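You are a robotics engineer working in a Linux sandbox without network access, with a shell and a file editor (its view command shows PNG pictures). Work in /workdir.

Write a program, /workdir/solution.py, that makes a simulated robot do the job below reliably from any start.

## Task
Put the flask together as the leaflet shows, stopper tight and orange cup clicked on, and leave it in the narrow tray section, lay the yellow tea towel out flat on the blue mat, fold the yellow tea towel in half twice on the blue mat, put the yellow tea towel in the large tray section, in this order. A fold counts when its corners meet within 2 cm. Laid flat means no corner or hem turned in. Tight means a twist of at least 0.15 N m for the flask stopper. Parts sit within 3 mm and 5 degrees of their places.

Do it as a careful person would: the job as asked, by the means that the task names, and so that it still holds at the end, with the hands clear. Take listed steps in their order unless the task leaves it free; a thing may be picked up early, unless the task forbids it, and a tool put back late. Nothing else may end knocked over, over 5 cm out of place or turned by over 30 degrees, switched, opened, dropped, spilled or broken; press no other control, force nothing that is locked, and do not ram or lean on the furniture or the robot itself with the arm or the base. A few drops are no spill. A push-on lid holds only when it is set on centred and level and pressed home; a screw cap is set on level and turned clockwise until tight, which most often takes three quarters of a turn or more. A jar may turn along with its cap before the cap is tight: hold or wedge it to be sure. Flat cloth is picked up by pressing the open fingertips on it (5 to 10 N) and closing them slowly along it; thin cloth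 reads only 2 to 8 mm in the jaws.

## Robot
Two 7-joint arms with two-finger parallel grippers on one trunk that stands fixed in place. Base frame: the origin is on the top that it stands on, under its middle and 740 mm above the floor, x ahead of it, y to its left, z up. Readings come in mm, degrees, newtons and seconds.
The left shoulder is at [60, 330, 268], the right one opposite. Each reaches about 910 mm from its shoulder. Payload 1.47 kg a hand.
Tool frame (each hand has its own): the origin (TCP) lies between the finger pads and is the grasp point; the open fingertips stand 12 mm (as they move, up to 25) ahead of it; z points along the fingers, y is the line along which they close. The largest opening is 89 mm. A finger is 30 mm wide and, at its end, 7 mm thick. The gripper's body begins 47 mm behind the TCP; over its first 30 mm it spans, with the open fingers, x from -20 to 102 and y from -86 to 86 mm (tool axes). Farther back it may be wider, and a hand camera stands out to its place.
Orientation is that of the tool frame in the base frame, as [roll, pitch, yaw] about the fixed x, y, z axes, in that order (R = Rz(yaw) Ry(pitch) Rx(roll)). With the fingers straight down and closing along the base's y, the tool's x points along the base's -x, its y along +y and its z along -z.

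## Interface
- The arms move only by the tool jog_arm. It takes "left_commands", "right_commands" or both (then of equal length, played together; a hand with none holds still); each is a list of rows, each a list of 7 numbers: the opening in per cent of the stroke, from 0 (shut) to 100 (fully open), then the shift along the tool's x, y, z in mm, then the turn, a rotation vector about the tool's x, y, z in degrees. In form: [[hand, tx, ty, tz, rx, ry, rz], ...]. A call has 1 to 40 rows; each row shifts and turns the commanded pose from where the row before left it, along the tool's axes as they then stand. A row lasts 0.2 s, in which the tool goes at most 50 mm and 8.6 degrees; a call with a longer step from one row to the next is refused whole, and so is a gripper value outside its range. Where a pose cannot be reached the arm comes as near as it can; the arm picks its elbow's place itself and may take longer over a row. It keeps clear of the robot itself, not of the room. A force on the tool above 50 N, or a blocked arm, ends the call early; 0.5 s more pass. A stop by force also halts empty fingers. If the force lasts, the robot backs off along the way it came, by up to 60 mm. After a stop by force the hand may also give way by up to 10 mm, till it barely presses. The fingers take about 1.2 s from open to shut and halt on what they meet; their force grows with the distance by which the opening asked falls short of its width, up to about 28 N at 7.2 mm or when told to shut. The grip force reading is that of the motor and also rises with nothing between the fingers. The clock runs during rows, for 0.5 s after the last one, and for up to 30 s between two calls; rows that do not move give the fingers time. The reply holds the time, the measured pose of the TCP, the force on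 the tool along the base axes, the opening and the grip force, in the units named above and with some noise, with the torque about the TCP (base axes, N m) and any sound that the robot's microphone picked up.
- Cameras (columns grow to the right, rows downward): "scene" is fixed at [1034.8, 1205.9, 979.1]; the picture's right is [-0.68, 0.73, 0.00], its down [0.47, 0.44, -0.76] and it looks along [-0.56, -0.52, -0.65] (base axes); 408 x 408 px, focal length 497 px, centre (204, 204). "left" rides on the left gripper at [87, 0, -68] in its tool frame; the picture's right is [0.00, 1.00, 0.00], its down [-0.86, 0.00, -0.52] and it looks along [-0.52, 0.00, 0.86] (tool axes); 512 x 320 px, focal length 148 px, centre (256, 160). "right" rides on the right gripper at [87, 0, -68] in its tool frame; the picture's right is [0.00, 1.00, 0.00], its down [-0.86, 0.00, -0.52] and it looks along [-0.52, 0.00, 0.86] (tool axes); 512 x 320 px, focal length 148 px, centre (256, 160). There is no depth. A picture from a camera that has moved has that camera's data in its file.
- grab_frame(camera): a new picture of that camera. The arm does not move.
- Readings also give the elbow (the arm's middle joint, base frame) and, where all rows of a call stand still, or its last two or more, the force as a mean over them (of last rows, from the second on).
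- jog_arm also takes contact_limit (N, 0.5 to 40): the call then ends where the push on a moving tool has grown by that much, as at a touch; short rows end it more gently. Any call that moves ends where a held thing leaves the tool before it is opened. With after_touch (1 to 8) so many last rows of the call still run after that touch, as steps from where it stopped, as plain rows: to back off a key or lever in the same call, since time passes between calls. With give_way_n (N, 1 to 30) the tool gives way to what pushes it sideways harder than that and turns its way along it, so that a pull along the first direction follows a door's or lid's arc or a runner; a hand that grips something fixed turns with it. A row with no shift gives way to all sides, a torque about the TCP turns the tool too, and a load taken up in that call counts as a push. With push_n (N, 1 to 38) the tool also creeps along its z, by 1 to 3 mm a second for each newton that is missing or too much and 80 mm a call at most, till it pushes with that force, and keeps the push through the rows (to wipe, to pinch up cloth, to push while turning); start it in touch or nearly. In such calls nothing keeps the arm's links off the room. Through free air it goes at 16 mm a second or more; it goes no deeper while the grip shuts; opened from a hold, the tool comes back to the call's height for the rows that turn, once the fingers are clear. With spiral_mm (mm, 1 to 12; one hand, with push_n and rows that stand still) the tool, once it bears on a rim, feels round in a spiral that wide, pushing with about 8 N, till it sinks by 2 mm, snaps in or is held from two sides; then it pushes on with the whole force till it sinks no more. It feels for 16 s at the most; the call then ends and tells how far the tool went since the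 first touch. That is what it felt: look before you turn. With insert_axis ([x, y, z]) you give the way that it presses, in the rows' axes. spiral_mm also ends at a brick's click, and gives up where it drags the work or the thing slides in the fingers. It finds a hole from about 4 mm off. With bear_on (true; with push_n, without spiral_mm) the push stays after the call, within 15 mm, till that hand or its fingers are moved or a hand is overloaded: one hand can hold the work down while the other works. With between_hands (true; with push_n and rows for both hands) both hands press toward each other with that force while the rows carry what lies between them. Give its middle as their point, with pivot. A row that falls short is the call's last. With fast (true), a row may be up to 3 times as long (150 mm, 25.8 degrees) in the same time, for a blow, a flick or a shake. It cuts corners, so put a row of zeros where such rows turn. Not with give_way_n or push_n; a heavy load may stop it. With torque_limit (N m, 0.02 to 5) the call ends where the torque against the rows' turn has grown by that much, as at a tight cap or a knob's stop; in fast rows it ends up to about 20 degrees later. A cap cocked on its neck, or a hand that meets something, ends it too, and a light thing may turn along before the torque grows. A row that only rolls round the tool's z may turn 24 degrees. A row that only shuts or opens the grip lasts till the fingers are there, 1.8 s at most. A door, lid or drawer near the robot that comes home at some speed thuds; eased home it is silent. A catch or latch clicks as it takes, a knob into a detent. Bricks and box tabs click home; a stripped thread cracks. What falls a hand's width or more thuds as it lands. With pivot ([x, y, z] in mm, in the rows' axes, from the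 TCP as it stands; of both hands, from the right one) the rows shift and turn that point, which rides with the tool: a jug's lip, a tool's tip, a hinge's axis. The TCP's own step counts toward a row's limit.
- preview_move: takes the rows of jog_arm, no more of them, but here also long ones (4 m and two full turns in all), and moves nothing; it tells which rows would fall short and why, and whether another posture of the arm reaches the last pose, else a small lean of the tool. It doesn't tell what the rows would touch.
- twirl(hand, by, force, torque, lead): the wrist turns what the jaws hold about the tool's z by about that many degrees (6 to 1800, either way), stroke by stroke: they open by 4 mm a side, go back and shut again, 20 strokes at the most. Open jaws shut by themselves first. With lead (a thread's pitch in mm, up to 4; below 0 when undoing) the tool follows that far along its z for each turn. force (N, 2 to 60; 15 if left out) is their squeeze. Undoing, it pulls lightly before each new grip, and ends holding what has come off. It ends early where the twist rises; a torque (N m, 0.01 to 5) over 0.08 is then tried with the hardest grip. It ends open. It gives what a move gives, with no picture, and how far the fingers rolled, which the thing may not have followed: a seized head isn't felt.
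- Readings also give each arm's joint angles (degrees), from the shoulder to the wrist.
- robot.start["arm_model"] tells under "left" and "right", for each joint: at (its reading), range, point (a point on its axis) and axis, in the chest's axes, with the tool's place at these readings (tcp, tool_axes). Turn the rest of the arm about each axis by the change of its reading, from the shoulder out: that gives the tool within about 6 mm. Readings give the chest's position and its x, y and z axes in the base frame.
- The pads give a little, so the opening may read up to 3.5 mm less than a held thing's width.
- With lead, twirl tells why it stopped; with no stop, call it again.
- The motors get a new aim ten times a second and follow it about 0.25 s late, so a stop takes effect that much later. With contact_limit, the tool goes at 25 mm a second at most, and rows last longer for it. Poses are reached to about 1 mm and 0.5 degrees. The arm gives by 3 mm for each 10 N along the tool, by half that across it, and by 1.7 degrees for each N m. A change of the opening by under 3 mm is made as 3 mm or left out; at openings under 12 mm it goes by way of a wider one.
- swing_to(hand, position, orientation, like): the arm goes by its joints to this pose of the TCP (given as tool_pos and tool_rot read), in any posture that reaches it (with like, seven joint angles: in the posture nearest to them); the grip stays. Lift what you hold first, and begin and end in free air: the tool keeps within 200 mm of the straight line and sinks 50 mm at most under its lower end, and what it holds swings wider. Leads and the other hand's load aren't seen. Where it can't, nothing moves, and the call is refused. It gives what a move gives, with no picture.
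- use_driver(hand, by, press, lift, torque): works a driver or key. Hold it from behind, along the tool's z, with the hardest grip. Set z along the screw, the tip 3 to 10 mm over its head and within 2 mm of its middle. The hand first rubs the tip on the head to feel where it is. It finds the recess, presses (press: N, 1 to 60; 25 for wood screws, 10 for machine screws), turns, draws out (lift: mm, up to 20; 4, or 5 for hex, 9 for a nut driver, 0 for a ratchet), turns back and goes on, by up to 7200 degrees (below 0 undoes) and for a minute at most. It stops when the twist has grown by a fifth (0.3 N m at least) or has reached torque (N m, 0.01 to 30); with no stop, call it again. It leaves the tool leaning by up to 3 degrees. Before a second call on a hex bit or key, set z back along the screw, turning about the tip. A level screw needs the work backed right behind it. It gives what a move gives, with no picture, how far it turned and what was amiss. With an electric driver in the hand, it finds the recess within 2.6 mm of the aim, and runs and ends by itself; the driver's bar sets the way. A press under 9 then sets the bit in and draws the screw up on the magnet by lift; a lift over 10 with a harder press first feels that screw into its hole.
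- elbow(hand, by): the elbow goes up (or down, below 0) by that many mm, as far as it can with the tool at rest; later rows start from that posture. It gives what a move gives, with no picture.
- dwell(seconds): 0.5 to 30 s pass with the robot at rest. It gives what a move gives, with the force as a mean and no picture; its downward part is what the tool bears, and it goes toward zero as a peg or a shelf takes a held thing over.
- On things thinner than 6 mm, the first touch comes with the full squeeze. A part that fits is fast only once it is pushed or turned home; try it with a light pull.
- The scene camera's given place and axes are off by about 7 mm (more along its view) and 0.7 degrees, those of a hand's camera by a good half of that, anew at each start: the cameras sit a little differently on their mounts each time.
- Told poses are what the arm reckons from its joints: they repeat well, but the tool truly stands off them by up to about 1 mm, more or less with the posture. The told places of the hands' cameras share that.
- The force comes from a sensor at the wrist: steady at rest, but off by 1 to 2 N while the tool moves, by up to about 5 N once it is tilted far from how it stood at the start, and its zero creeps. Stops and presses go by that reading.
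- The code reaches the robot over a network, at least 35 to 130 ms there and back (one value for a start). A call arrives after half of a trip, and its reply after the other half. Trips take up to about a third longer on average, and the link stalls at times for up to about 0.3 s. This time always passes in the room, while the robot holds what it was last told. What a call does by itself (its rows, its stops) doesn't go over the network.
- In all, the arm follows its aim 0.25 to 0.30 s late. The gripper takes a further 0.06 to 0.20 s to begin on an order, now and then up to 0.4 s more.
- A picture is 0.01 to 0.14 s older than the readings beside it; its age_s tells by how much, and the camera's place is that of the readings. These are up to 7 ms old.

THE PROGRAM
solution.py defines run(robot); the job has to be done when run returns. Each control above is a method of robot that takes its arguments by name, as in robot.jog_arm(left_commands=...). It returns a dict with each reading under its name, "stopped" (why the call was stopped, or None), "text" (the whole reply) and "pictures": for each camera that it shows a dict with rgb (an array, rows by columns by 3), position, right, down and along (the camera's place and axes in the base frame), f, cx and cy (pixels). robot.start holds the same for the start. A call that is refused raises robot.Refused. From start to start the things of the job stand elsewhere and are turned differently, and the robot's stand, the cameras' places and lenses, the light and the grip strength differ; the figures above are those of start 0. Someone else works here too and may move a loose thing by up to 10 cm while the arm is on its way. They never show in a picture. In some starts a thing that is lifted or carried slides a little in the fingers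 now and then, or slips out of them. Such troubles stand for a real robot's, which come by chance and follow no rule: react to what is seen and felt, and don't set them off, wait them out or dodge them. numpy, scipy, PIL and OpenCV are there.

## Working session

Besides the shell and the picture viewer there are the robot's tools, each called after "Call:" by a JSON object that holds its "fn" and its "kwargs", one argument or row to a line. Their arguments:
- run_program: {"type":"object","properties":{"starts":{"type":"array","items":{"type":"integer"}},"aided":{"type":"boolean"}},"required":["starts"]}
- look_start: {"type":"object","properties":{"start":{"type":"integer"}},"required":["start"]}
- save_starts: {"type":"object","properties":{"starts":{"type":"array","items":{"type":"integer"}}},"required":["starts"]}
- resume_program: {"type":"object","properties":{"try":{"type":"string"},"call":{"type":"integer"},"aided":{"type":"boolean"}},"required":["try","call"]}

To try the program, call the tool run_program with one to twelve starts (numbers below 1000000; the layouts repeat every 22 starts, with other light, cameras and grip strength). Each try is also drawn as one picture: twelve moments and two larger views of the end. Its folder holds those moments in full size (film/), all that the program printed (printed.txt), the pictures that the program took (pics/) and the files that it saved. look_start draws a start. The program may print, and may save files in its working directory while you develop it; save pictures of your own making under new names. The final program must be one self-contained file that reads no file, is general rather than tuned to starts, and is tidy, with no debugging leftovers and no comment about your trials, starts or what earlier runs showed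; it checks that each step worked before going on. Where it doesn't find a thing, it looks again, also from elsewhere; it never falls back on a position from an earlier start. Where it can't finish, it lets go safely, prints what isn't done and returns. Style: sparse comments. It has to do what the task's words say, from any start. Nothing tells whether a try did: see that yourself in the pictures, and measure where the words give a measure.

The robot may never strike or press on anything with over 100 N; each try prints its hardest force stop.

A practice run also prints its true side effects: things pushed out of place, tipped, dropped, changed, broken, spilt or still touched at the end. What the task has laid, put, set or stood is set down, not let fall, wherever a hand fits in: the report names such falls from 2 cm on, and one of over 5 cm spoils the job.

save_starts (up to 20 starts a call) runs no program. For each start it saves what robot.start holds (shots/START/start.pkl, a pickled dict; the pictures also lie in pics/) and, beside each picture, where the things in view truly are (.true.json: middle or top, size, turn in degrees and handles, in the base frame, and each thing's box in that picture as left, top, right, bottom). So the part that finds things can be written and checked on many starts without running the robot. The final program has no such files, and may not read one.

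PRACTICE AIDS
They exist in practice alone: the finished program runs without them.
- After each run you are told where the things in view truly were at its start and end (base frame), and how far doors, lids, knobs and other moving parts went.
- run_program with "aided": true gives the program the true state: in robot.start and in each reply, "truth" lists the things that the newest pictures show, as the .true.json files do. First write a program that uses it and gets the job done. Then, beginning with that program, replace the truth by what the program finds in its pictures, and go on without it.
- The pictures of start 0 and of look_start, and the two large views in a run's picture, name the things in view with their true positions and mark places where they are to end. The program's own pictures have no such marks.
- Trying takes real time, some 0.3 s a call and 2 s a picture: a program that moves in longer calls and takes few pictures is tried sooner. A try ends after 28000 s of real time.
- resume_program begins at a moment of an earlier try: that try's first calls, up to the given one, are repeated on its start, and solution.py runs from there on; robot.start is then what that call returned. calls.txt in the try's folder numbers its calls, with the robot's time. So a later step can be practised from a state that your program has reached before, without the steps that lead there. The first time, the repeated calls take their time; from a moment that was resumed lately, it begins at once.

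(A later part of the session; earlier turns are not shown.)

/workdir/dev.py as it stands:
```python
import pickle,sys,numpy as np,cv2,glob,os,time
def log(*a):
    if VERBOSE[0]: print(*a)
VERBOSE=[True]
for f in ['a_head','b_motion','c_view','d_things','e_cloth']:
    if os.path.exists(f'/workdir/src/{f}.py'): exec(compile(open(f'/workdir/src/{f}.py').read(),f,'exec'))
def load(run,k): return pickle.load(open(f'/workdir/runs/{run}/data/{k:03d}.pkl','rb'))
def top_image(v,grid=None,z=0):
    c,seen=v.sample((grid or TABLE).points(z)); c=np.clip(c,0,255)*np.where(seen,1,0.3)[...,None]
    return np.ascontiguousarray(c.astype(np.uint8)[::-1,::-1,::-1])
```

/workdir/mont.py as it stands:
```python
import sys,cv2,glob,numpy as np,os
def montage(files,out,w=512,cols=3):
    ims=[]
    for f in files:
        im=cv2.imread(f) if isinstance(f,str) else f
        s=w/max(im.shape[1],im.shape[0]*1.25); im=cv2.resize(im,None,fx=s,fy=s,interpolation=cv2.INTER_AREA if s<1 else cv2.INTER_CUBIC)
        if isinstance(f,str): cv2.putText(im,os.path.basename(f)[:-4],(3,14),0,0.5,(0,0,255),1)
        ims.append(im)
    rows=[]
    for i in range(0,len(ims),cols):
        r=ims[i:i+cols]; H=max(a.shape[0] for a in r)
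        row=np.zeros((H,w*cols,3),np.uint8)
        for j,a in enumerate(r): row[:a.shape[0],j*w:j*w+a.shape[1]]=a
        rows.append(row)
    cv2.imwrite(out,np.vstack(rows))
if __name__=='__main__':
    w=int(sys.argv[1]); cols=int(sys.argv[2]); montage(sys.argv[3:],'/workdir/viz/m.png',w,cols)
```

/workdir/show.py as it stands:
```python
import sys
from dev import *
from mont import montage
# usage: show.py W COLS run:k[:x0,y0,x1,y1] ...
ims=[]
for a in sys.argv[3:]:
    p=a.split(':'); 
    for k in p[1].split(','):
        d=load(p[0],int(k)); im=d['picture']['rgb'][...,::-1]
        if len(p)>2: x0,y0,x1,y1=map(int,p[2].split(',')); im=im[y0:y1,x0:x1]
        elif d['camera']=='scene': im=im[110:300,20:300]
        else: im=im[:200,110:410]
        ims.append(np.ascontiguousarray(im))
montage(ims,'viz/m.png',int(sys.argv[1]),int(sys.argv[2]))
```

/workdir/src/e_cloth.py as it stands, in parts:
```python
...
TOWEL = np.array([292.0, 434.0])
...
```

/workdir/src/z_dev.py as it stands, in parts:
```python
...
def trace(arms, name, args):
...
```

```bash
cd /workdir; python3 show.py 400 4 064_start108:46,47,92,93 064_start107:46,47,48,80 064_start112:46,47,80,81 064_start115:48,49,50,86; for s in 108 107 112 115; do grep -A1 "note lying" runs/064_start$s/trace.txt | grep -v "^--" | paste - - | cut -c1-125 | sed "s/^/$s /"; done
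```

```text
108 note lying 0	   TOWEL [[439, 201, 105], [438, 201, 98], [438, 553, 7], [441, 553, 10]] 0.43 112.0 d [1, 352, 352, 352, 352, 3
108 note lying 225	   TOWEL [[425, 465, 101], [420, 468, 109], [435, 458, 97], [433, 460, 111]] 0.16 129.0 d [6, 12, 18, 9, 15, 3
108 note lying 122	   TOWEL [[435, 455, 116], [430, 459, 121], [436, 453, 105], [438, 454, 112]] 0.15 129.0 d [6, 2, 8, 3, 9, 2]
108 note lying 347	   TOWEL [[435, 451, 124], [434, 449, 128], [436, 454, 106], [435, 456, 116]] 0.16 131.0 d [2, 3, 5, 5, 7, 2]
108 note lying 0	   TOWEL [[438, 554, 14], [442, 551, 2], [428, 208, 105], [428, 213, 132]] 0.43 132.0 d [5, 346, 343, 341, 338, 
108 note lying 416	   TOWEL [[434, 459, 102], [430, 459, 96], [422, 435, 129], [432, 458, 105]] 0.16 129.0 d [4, 27, 25, 2, 2, 25
108 note lying 358	   TOWEL [[435, 455, 109], [435, 455, 100], [420, 433, 126], [432, 456, 111]] 0.16 129.0 d [0, 27, 27, 3, 3, 2
108 note lying 435	   TOWEL [[438, 454, 109], [433, 461, 94], [418, 431, 124], [428, 452, 110]] 0.16 133.0 d [9, 30, 34, 10, 10, 
108 note lying 0	   TOWEL [[437, 556, 4], [442, 548, 2], [436, 203, 108], [435, 200, 98]] 0.43 122.0 d [9, 353, 345, 356, 348, 3]
107 note lying 0	   TOWEL [[437, 148, 113], [435, 145, 95], [442, 504, 6], [443, 504, 8]] 0.43 114.0 d [4, 356, 359, 356, 359, 1]
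107 note lying 145	   TOWEL [[437, 407, 102], [433, 415, 110], [438, 408, 91], [438, 409, 98]] 0.16 124.0 d [9, 1, 9, 2, 8, 1]
107 note lying 48	   TOWEL [[434, 411, 99], [430, 417, 107], [434, 410, 89], [433, 412, 94]] 0.16 132.0 d [7, 1, 8, 1, 6, 2]
107 note lying 87	   TOWEL [[434, 386, 126], [426, 376, 131], [424, 423, 94], [422, 421, 98]] 0.17 131.0 d [13, 38, 47, 37, 45, 3
107 note lying 0	   TOWEL [[442, 152, 108], [433, 159, 102], [438, 505, 5], [428, 490, 4]] 0.43 114.0 d [11, 353, 346, 338, 331, 
107 note lying 0	   TOWEL [[428, 420, 106], [432, 397, 138], [427, 420, 94], [425, 408, 109]] 0.15 140.0 d [23, 1, 24, 12, 13, 12
112 note lying 0	   TOWEL [[437, 196, 106], [435, 206, 101], [441, 553, 6], [444, 551, 7]] 0.43 114.0 d [10, 357, 347, 355, 345, 
112 note lying 209	   TOWEL [[427, 473, 117], [428, 466, 125], [433, 466, 93], [436, 468, 101]] 0.17 128.0 d [7, 9, 5, 10, 8, 4]
112 note lying 238	   TOWEL [[437, 450, 126], [437, 449, 122], [423, 479, 101], [421, 477, 102]] 0.17 126.0 d [1, 32, 33, 31, 32,
112 note lying 0	   TOWEL [[441, 553, 2], [442, 550, 2], [425, 205, 110], [436, 206, 99]] 0.43 118.0 d [3, 348, 345, 347, 344, 11
112 note lying 345	   TOWEL [[433, 461, 108], [421, 467, 104], [439, 448, 142], [421, 470, 107]] 0.16 142.0 d [13, 14, 26, 15, 3,
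112 note lying 333	   TOWEL [[420, 466, 111], [411, 535, 2], [446, 445, 135], [437, 457, 132]] 0.2 136.0 d [70, 33, 97, 19, 82, 1
112 note lying 0	   TOWEL [[428, 204, 104], [436, 202, 114], [451, 548, 13], [427, 537, 12]] 0.42 118.0 d [8, 345, 346, 333, 335,
115 note lying 0	   TOWEL [[436, 205, 121], [435, 207, 103], [442, 555, 7], [432, 551, 5]] 0.42 121.0 d [2, 350, 348, 346, 344, 1
115 note lying 23	   TOWEL [[429, 471, 120], [432, 461, 132], [435, 466, 93], [431, 468, 101]] 0.16 135.0 d [10, 8, 6, 4, 7, 4]
115 note lying 358	   TOWEL [[427, 472, 104], [432, 440, 130], [425, 470, 90], [428, 472, 97]] 0.17 130.0 d [32, 3, 31, 1, 32, 4]
115 note lying 0	   TOWEL [[434, 463, 123], [433, 448, 125], [423, 479, 91], [422, 476, 94]] 0.17 128.0 d [15, 19, 33, 18, 30, 3]
115 note lying 0	   TOWEL [[441, 554, 4], [444, 547, 4], [437, 203, 125], [423, 205, 108]] 0.43 126.0 d [8, 351, 344, 349, 343, 1
115 note lying 0	   TOWEL [[435, 463, 91], [439, 464, 99], [432, 466, 88], [436, 461, 126]] 0.17 136.0 d [4, 4, 7, 2, 4, 6]
```

View /workdir/viz/m.png

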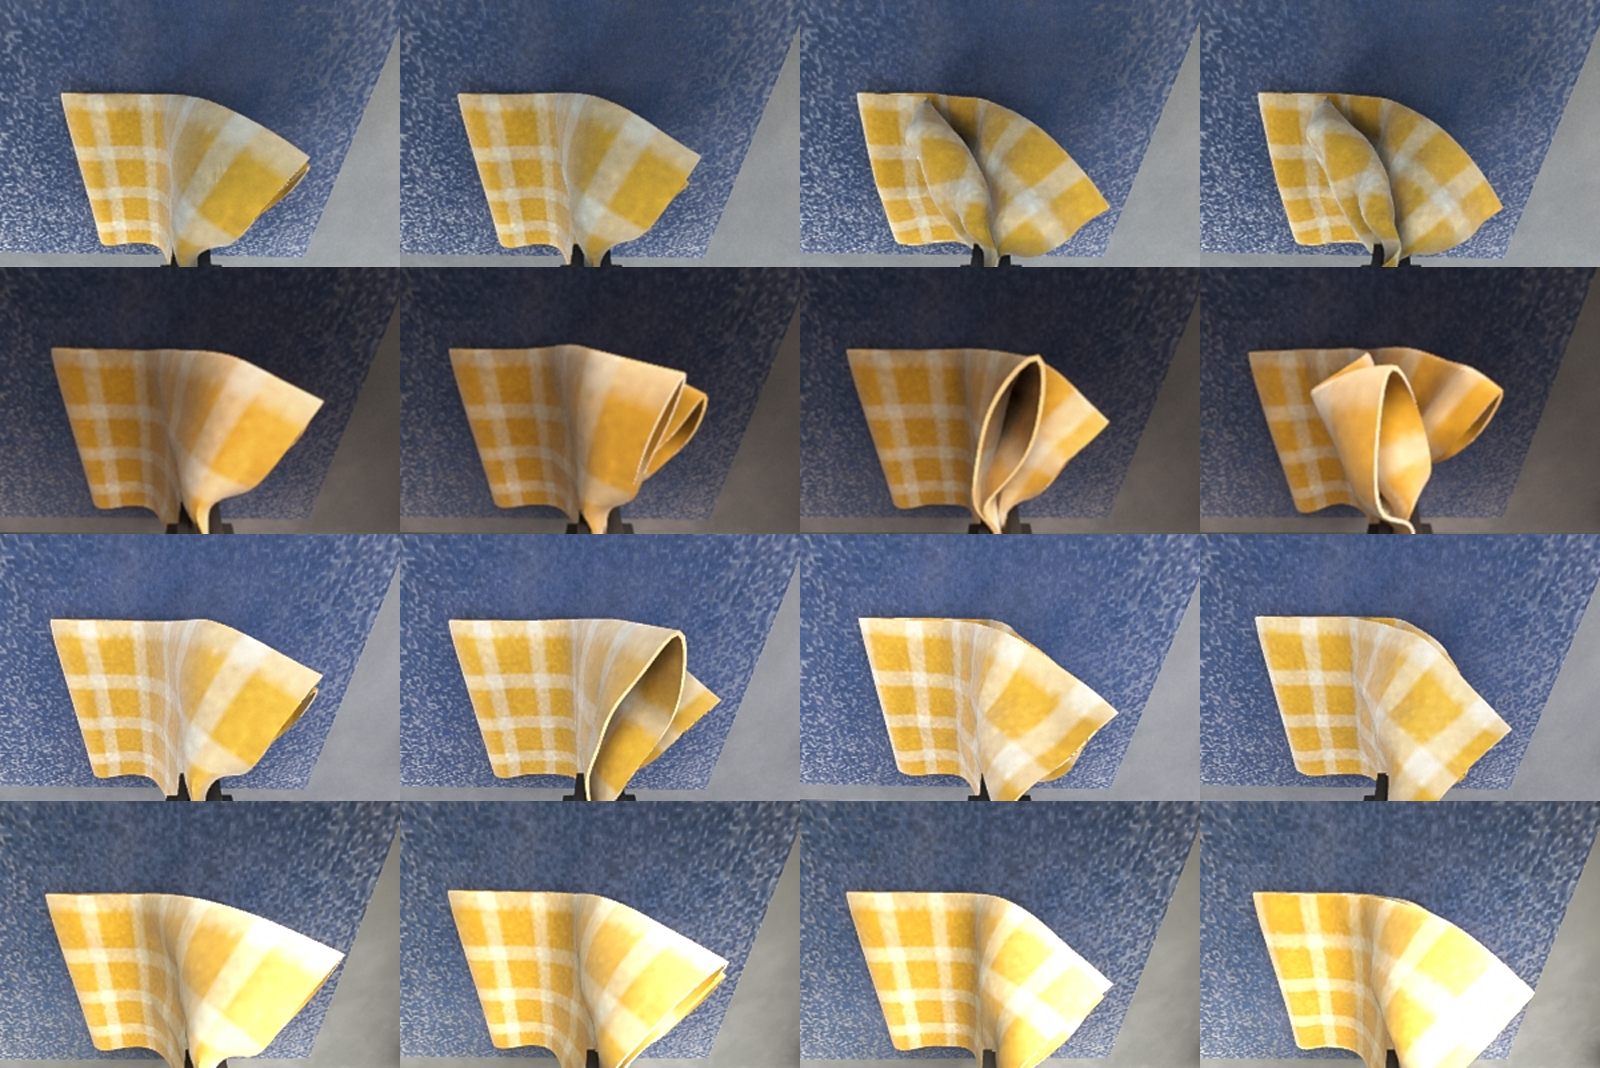

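```bash
cd /workdir; cat > t_pk.py <<'E'
import glob,re,sys
for d in sorted(glob.glob(f'runs/{sys.argv[1]}_start*'), key=lambda s:int(s.split('start')[-1])):
    L=open(d+'/trace.txt').read().split('\n')
    stage=None; last=None; prev=None
    for l in L:
        if l.startswith('  PIC'): pic=l.split()[1]
        if l.startswith('STAGE'): stage=l.split()[1]
        if l.startswith('   TOWEL'): last=l
        if l.startswith('sheet') and stage in sys.argv[2].split(','):
            ds=sorted(map(int,re.search(r"d \[(.*)\]",last).group(1).split(',')))
            mm=ds[1] if stage=='fold1' else ds if stage=='spread' else ds[-1]
            if len(sys.argv)<4 or mm>=int(sys.argv[3]): print(d[-3:],stage,pic,mm,l[l.index(' w ')+1:], last[9:last.index(']]')+2].replace(' ','') if stage!='spread' else last.split(']] ')[1].split(' d')[0])
E
python3 t_pk.py 064 fold1 9; python3 t_pk.py 064 fold2,stow 15 | awk '$4<60'
```

```text
106 fold1 100 9 w 150 153 l 437 441 flaps 0.38 gaps [-1, -1, 4, 2] diag [463, 460] [[442,118,17],[434,121,13],[436,553,7],[442,552,7]]
107 fold1 73 18 w 146 152 l 437 440 flaps 0.41 gaps [-1, -1, 2, 4] diag [459, 462] [[443,67,8],[441,69,2],[438,505,5],[428,490,4]]
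111 fold1 39 10 w 145 152 l 437 440 flaps 0.37 gaps [-1, -3, 3, 1] diag [460, 461] [[440,68,16],[434,76,11],[442,506,2],[442,503,4]]
112 fold1 102 23 w 145 152 l 437 441 flaps 0.42 gaps [-1, 0, 2, 1] diag [463, 462] [[439,114,7],[443,124,10],[442,556,14],[426,539,12]]
113 fold1 64 9 w 146 152 l 439 443 flaps 0.46 gaps [1, 5, 4, 4] diag [460, 458] [[441,115,5],[439,124,12],[439,554,9],[438,554,2]]
115 fold1 41 11 w 148 152 l 436 441 flaps 1.12 gaps [-1, -1, 1, 3] diag [462, 462] [[442,117,3],[443,118,2],[442,555,7],[432,551,5]]
105 fold2 44 15 w 145 149 l 212 218 flaps 0.32 gaps [1, -2, 2, 0] diag [259, 260] [[438,554,12],[441,552,7],[443,540,26],[444,552,19]]
105 stow 139 17 w 149 160 l 213 225 flaps 0.23 gaps [-1, 1, 4, 1] diag [263, 257] [[443,748,16],[441,742,7],[444,756,22],[447,758,22]]
105 stow 140 18 w 151 162 l 214 225 flaps 0.22 gaps [0, 1, 4, 0] diag [263, 258] [[445,748,14],[442,742,7],[446,757,20],[448,759,20]]
105 stow 141 17 w 150 161 l 214 225 flaps 0.26 gaps [0, 2, 5, 0] diag [264, 257] [[450,749,15],[447,744,7],[451,758,21],[454,760,21]]
105 stow 142 18 w 150 161 l 214 224 flaps 0.25 gaps [0, 1, 5, 0] diag [264, 258] [[453,751,14],[450,745,7],[454,760,20],[457,762,20]]
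106 stow 66 20 w 146 153 l 219 226 flaps 0.35 gaps [1, -4, 3, 2] diag [264, 267] [[435,771,7],[430,776,9],[420,771,11],[415,768,16]]
106 stow 67 17 w 146 153 l 219 225 flaps 0.35 gaps [2, -4, 6, 2] diag [263, 262] [[436,772,7],[433,776,9],[423,773,11],[419,770,16]]
106 fold2 102 22 w 146 153 l 217 223 flaps 1.34 gaps [1, -3, 0, 1] diag [259, 264] [[434,557,13],[424,540,15],[437,553,6],[443,552,7]]
107 stow 51 22 w 147 152 l 213 230 flaps 0.30 gaps [5, -1, 2, 0] diag [262, 266] [[430,701,12],[427,701,14],[449,700,7],[438,697,9]]
107 stow 52 20 w 147 152 l 213 231 flaps 0.30 gaps [6, -1, 3, 0] diag [261, 265] [[433,702,12],[431,702,14],[451,701,7],[441,698,9]]
107 stow 53 17 w 147 152 l 212 229 flaps 0.30 gaps [5, -1, 3, -1] diag [262, 263] [[436,703,12],[435,703,14],[452,702,7],[444,700,9]]
107 stow 54 15 w 146 151 l 209 229 flaps 0.40 gaps [6, -2, 3, -1] diag [259, 262] [[438,705,12],[437,705,13],[452,703,7],[446,702,9]]
107 fold2 75 29 w 143 153 l 191 226 flaps 0.52 gaps [-1, -20, -1, -13] diag [262, 262] [[440,513,4],[427,487,23],[439,505,3],[427,487,4]]
107 fold2 76 31 w 144 153 l 220 227 flaps 0.39 gaps [-1, 0, -1, 5] diag [265, 269] [[439,516,3],[435,501,19],[439,505,2],[427,487,4]]
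107 stow 79 31 w 144 153 l 221 229 flaps 0.35 gaps [-1, 1, -1, 4] diag [265, 269] [[439,516,3],[435,501,19],[439,505,2],[427,487,4]]
107 stow 83 26 w 146 155 l 213 226 flaps 0.35 gaps [0, 6, 2, 1] diag [263, 255] [[445,702,9],[425,701,25],[439,694,9],[419,707,9]]
107 stow 84 28 w 146 155 l 212 226 flaps 0.30 gaps [0, 6, 3, 0] diag [263, 257] [[448,704,10],[427,701,24],[440,695,9],[420,708,9]]
108 fold2 87 20 w 148 152 l 219 225 flaps 0.92 gaps [6, -2, 5, 3] diag [255, 263] [[439,554,13],[442,551,2],[426,539,13],[435,556,12]]
108 fold2 88 19 w 148 153 l 218 224 flaps 0.78 gaps [7, -3, 5, 2] diag [256, 265] [[441,554,10],[442,551,2],[425,543,12],[436,557,9]]
108 stow 91 19 w 148 152 l 218 224 flaps 0.86 gaps [7, -3, 5, 2] diag [255, 264] [[441,554,10],[442,551,2],[425,543,12],[436,557,9]]
108 stow 97 33 w 145 151 l 221 227 flaps 0.73 gaps [1, 5, 1, 0] diag [268, 260] [[434,764,11],[430,762,7],[405,779,29],[426,776,11]]
108 stow 98 21 w 146 151 l 205 217 flaps 1.13 gaps [4, 2, 4, -1] diag [256, 250] [[439,767,9],[439,765,8],[439,786,14],[439,775,12]]
108 stow 99 21 w 147 163 l 203 220 flaps 0.32 gaps [2, 0, 11, -10] diag [266, 244] [[439,768,11],[439,766,7],[439,787,18],[439,775,13]]
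108 stow 100 21 w 125 159 l 198 219 flaps 0.32 gaps [2, 0, 12, -13] diag [269, 242] [[438,768,11],[437,767,7],[439,788,20],[439,776,13]]
108 fold2 122 24 w 60 154 l 212 236 flaps 1.04 gaps [3, 8, 1, -7] diag [266, 254] [[437,556,3],[444,549,3],[434,571,10],[431,552,17]]
108 fold2 123 25 w 50 154 l 209 235 flaps 1.26 gaps [2, 8, 1, -7] diag [266, 253] [[437,556,3],[444,549,3],[434,572,10],[435,555,10]]
108 fold2 124 25 w 148 153 l 223 233 flaps 0.27 gaps [1, 0, 1, 4] diag [267, 272] [[437,556,3],[444,549,3],[435,572,10],[442,557,7]]
108 fold2 125 25 w 148 153 l 222 233 flaps 0.28 gaps [2, 0, 1, 4] diag [266, 271] [[437,556,3],[445,549,3],[435,572,9],[442,559,8]]
111 fold2 41 55 w 136 152 l 211 223 flaps 1.92 gaps [-1, -3, 0, -4] diag [261, 260] [[434,515,6],[433,460,21],[442,506,2],[444,503,3]]
111 fold2 42 15 w 141 152 l 221 225 flaps 0.25 gaps [-2, -3, 1, 4] diag [263, 266] [[437,516,7],[436,509,11],[442,506,2],[444,503,3]]
111 stow 45 15 w 141 154 l 222 226 flaps 0.26 gaps [-3, -3, 1, 4] diag [264, 268] [[437,516,7],[436,509,11],[442,506,2],[444,503,3]]
111 fold2 69 23 w 142 151 l 208 231 flaps 1.43 gaps [2, -5, -1, -22] diag [263, 263] [[439,506,5],[443,503,6],[435,517,5],[425,496,14]]
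111 fold2 70 22 w 142 151 l 211 231 flaps 0.61 gaps [4, -23, 0, -8] diag [263, 264] [[439,506,5],[443,503,6],[435,518,5],[424,499,12]]
111 fold2 71 21 w 143 151 l 183 229 flaps 1.43 gaps [2, -10, 0, -9] diag [263, 264] [[438,506,5],[443,503,6],[434,517,5],[424,498,12]]
111 fold2 72 21 w 143 151 l 189 229 flaps 1.66 gaps [3, -9, -1, -10] diag [263, 264] [[438,506,6],[443,503,6],[435,517,5],[425,498,12]]
112 fold2 41 18 w 146 152 l 221 226 flaps 0.60 gaps [1, -2, 1, 2] diag [264, 267] [[438,562,10],[433,545,12],[441,553,6],[443,551,6]]
112 fold2 74 18 w 148 150 l 204 219 flaps 2.32 gaps [4, -3, 2, 1] diag [256, 263] [[442,555,3],[442,551,2],[429,543,14],[437,547,23]]
112 fold2 104 30 w 149 154 l 217 234 flaps 1.27 gaps [4, -2, -1, 1] diag [259, 271] [[431,531,14],[436,561,3],[449,551,10],[426,539,8]]
112 fold2 105 33 w 149 155 l 218 238 flaps 1.05 gaps [3, -2, 0, -1] diag [265, 271] [[432,534,10],[439,566,2],[449,551,5],[426,538,5]]
112 fold2 106 30 w 149 155 l 205 232 flaps 1.11 gaps [2, -4, 0, 0] diag [262, 269] [[431,535,11],[439,564,2],[449,551,7],[426,538,6]]
112 fold2 107 30 w 148 155 l 208 229 flaps 0.74 gaps [9, -1, 2, 2] diag [253, 265] [[436,535,9],[441,565,2],[450,552,6],[426,539,5]]
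114 fold2 45 18 w 144 153 l 219 224 flaps 0.27 gaps [3, -4, -1, 1] diag [259, 269] [[438,560,9],[437,542,22],[437,555,2],[441,551,9]]
114 fold2 75 20 w 145 149 l 212 224 flaps 6.19 gaps [0, -3, 3, 4] diag [253, 260] [[437,549,14],[437,550,7],[420,539,29],[417,553,32]]
114 fold2 76 15 w 146 149 l 186 225 flaps 2.32 gaps [0, -5, 2, -3] diag [260, 261] [[440,549,6],[440,551,2],[431,549,17],[431,561,16]]
114 fold2 77 20 w 142 154 l 210 226 flaps 2.24 gaps [-1, 1, 2, 6] diag [260, 257] [[440,549,5],[441,551,2],[428,565,19],[435,566,8]]
114 fold2 78 26 w 117 156 l 206 227 flaps 2.66 gaps [-1, 10, 3, 6] diag [261, 254] [[440,550,5],[441,551,2],[431,574,11],[436,568,7]]
114 fold2 113 19 w 141 153 l 213 221 flaps 0.36 gaps [-1, -3, 0, 2] diag [259, 265] [[440,552,13],[439,552,2],[438,541,28],[427,538,18]]
114 fold2 114 18 w 146 153 l 218 222 flaps 0.25 gaps [-2, -2, 0, 0] diag [263, 266] [[441,553,9],[440,553,2],[441,552,18],[427,541,13]]
114 stow 119 18 w 145 153 l 218 222 flaps 0.25 gaps [-2, -2, 0, 1] diag [262, 265] [[441,553,9],[440,553,2],[441,552,18],[427,541,13]]
115 fold2 43 21 w 143 153 l 223 228 flaps 1.38 gaps [-2, -4, 0, 3] diag [265, 270] [[437,560,24],[436,539,13],[443,556,2],[434,551,3]]
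115 fold2 44 15 w 144 152 l 223 228 flaps 0.39 gaps [-2, -2, 1, 2] diag [267, 268] [[440,565,10],[442,550,9],[443,555,3],[443,553,5]]
115 stow 47 15 w 143 153 l 223 228 flaps 0.42 gaps [-1, -4, 1, 1] diag [266, 269] [[440,565,10],[442,550,9],[443,555,3],[443,553,5]]
115 fold2 81 19 w 124 154 l 202 227 flaps 1.03 gaps [-1, -3, 0, -8] diag [267, 260] [[441,554,3],[444,550,4],[440,564,12],[425,552,12]]
115 fold2 82 16 w 146 154 l 224 227 flaps 0.69 gaps [-2, -4, 1, 1] diag [268, 272] [[441,554,3],[445,550,4],[440,565,6],[431,558,8]]
115 stow 85 16 w 146 154 l 224 227 flaps 0.67 gaps [-1, -3, 1, 1] diag [269, 271] [[441,554,3],[445,550,4],[440,565,6],[431,558,8]]
```

```bash
cd /workdir; python3 show.py 500 3 064_start109:31:130,0,390,170 064_start109:41:130,0,390,170 064_start109:42:130,0,390,170 064_start110:35:130,0,390,170 064_start110:36:130,0,390,170 064_start110:28:130,0,390,170; grep -B3 -A3 "^slipped" runs/064_start110/trace.txt | cut -c1-260
```

```text
  [86|148.2|147] jog_arm  L p[404.4,364.4,195.0] r[-180,0,-80] F[0.4,-0.2,-0.1] M[0.02,0.07,0.0] w38.7 g28 q[-21,-23,15,144,6,58,-91] 
  [87|149.8|149] jog_arm  L p[432.9,245.2,195.1] r[-180,0,-80] F[0.9,0.0,0.3] M[-0.01,0.15,0.0] w0.0 g7 q[-14,-16,26,138,8,57,-74] ['heard: thud', 'stopped in row 6 (left hand): the held thing left the tool; the commanded pose is now the measured one']
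  [88|150.7|150] elbow {'by': 150} L p[433.0,245.2,195.1] r[-180,0,-80] F[0.5,0.1,0.4] M[-0.02,0.09,0.0] w0.0 g22 q[-14,-16,26,138,8,57,-74] ['left hand out of reach, approached as far as the arm can: row 1']
slipped stopper [433.  245.2 195.1]
  [89|152.7|152] jog_arm  L p[432.9,245.2,194.9] r[-180,0,-80] F[0.5,-0.1,0.4] M[0.01,0.1,0.0] w88.8 g0 q[-14,-16,26,138,8,57,-74] 
  [90|153.5|153] jog_arm  L p[432.9,245.2,234.3] r[-180,0,-80] F[0.2,-0.8,-0.1] M[0.12,0.04,0.0] w88.8 g0 q[-14,-19,24,133,8,64,-74] 
  [91|155.0|155] swing_to  L p[420.0,658.6,235.2] r[180,0,-48] F[0.7,-0.1,0.2] M[0.02,0.12,0.0] w88.8 g0 q[-37,3,-6,112,1,65,-91] 
--
  [144|302.8|390] jog_arm  L p[314.4,630.1,37.2] r[180,0,0] F[0.8,-0.3,0.5] M[0.01,0.13,0.01] w46.4 g26 q[-47,8,-3,145,1,28,-50] 
  [145|303.8|391] jog_arm  L p[314.4,629.5,103.4] r[180,0,0] F[0.6,-0.3,0.0] M[0.03,0.1,0.0] w46.4 g27 q[-46,-3,-4,143,0,40,-49] 
  [146|305.1|394] jog_arm  L p[369.8,545.0,103.1] r[-180,0,-27] F[0.6,-0.2,0.1] M[0.0,0.09,0.01] w27.9 g1 q[-38,-6,3,146,0,39,-62] ['stopped in row 4 (left hand): the held thing left the tool; the commanded pose is now the measured one']
slipped white cup [369.8 545.  103.1]
  [147|306.9|396] jog_arm  L p[370.0,544.8,103.1] r[-180,0,-27] F[0.3,-0.3,-0.2] M[0.02,0.06,0.0] w88.8 g0 q[-38,-6,3,146,0,39,-62] 
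  [148|308.1|397] jog_arm  L p[369.6,544.8,234.7] r[-180,0,-27] F[0.5,-0.4,0.0] M[0.05,0.09,0.01] w88.8 g0 q[-36,-18,2,134,0,64,-62] 
  [149|309.6|399] swing_to  L p[314.4,630.4,235.7] r[180,0,-40] F[0.4,-0.3,0.0] M[0.03,0.06,0.01] w88.8 g0 q[-48,-15,-2,131,0,64,-90] 
```

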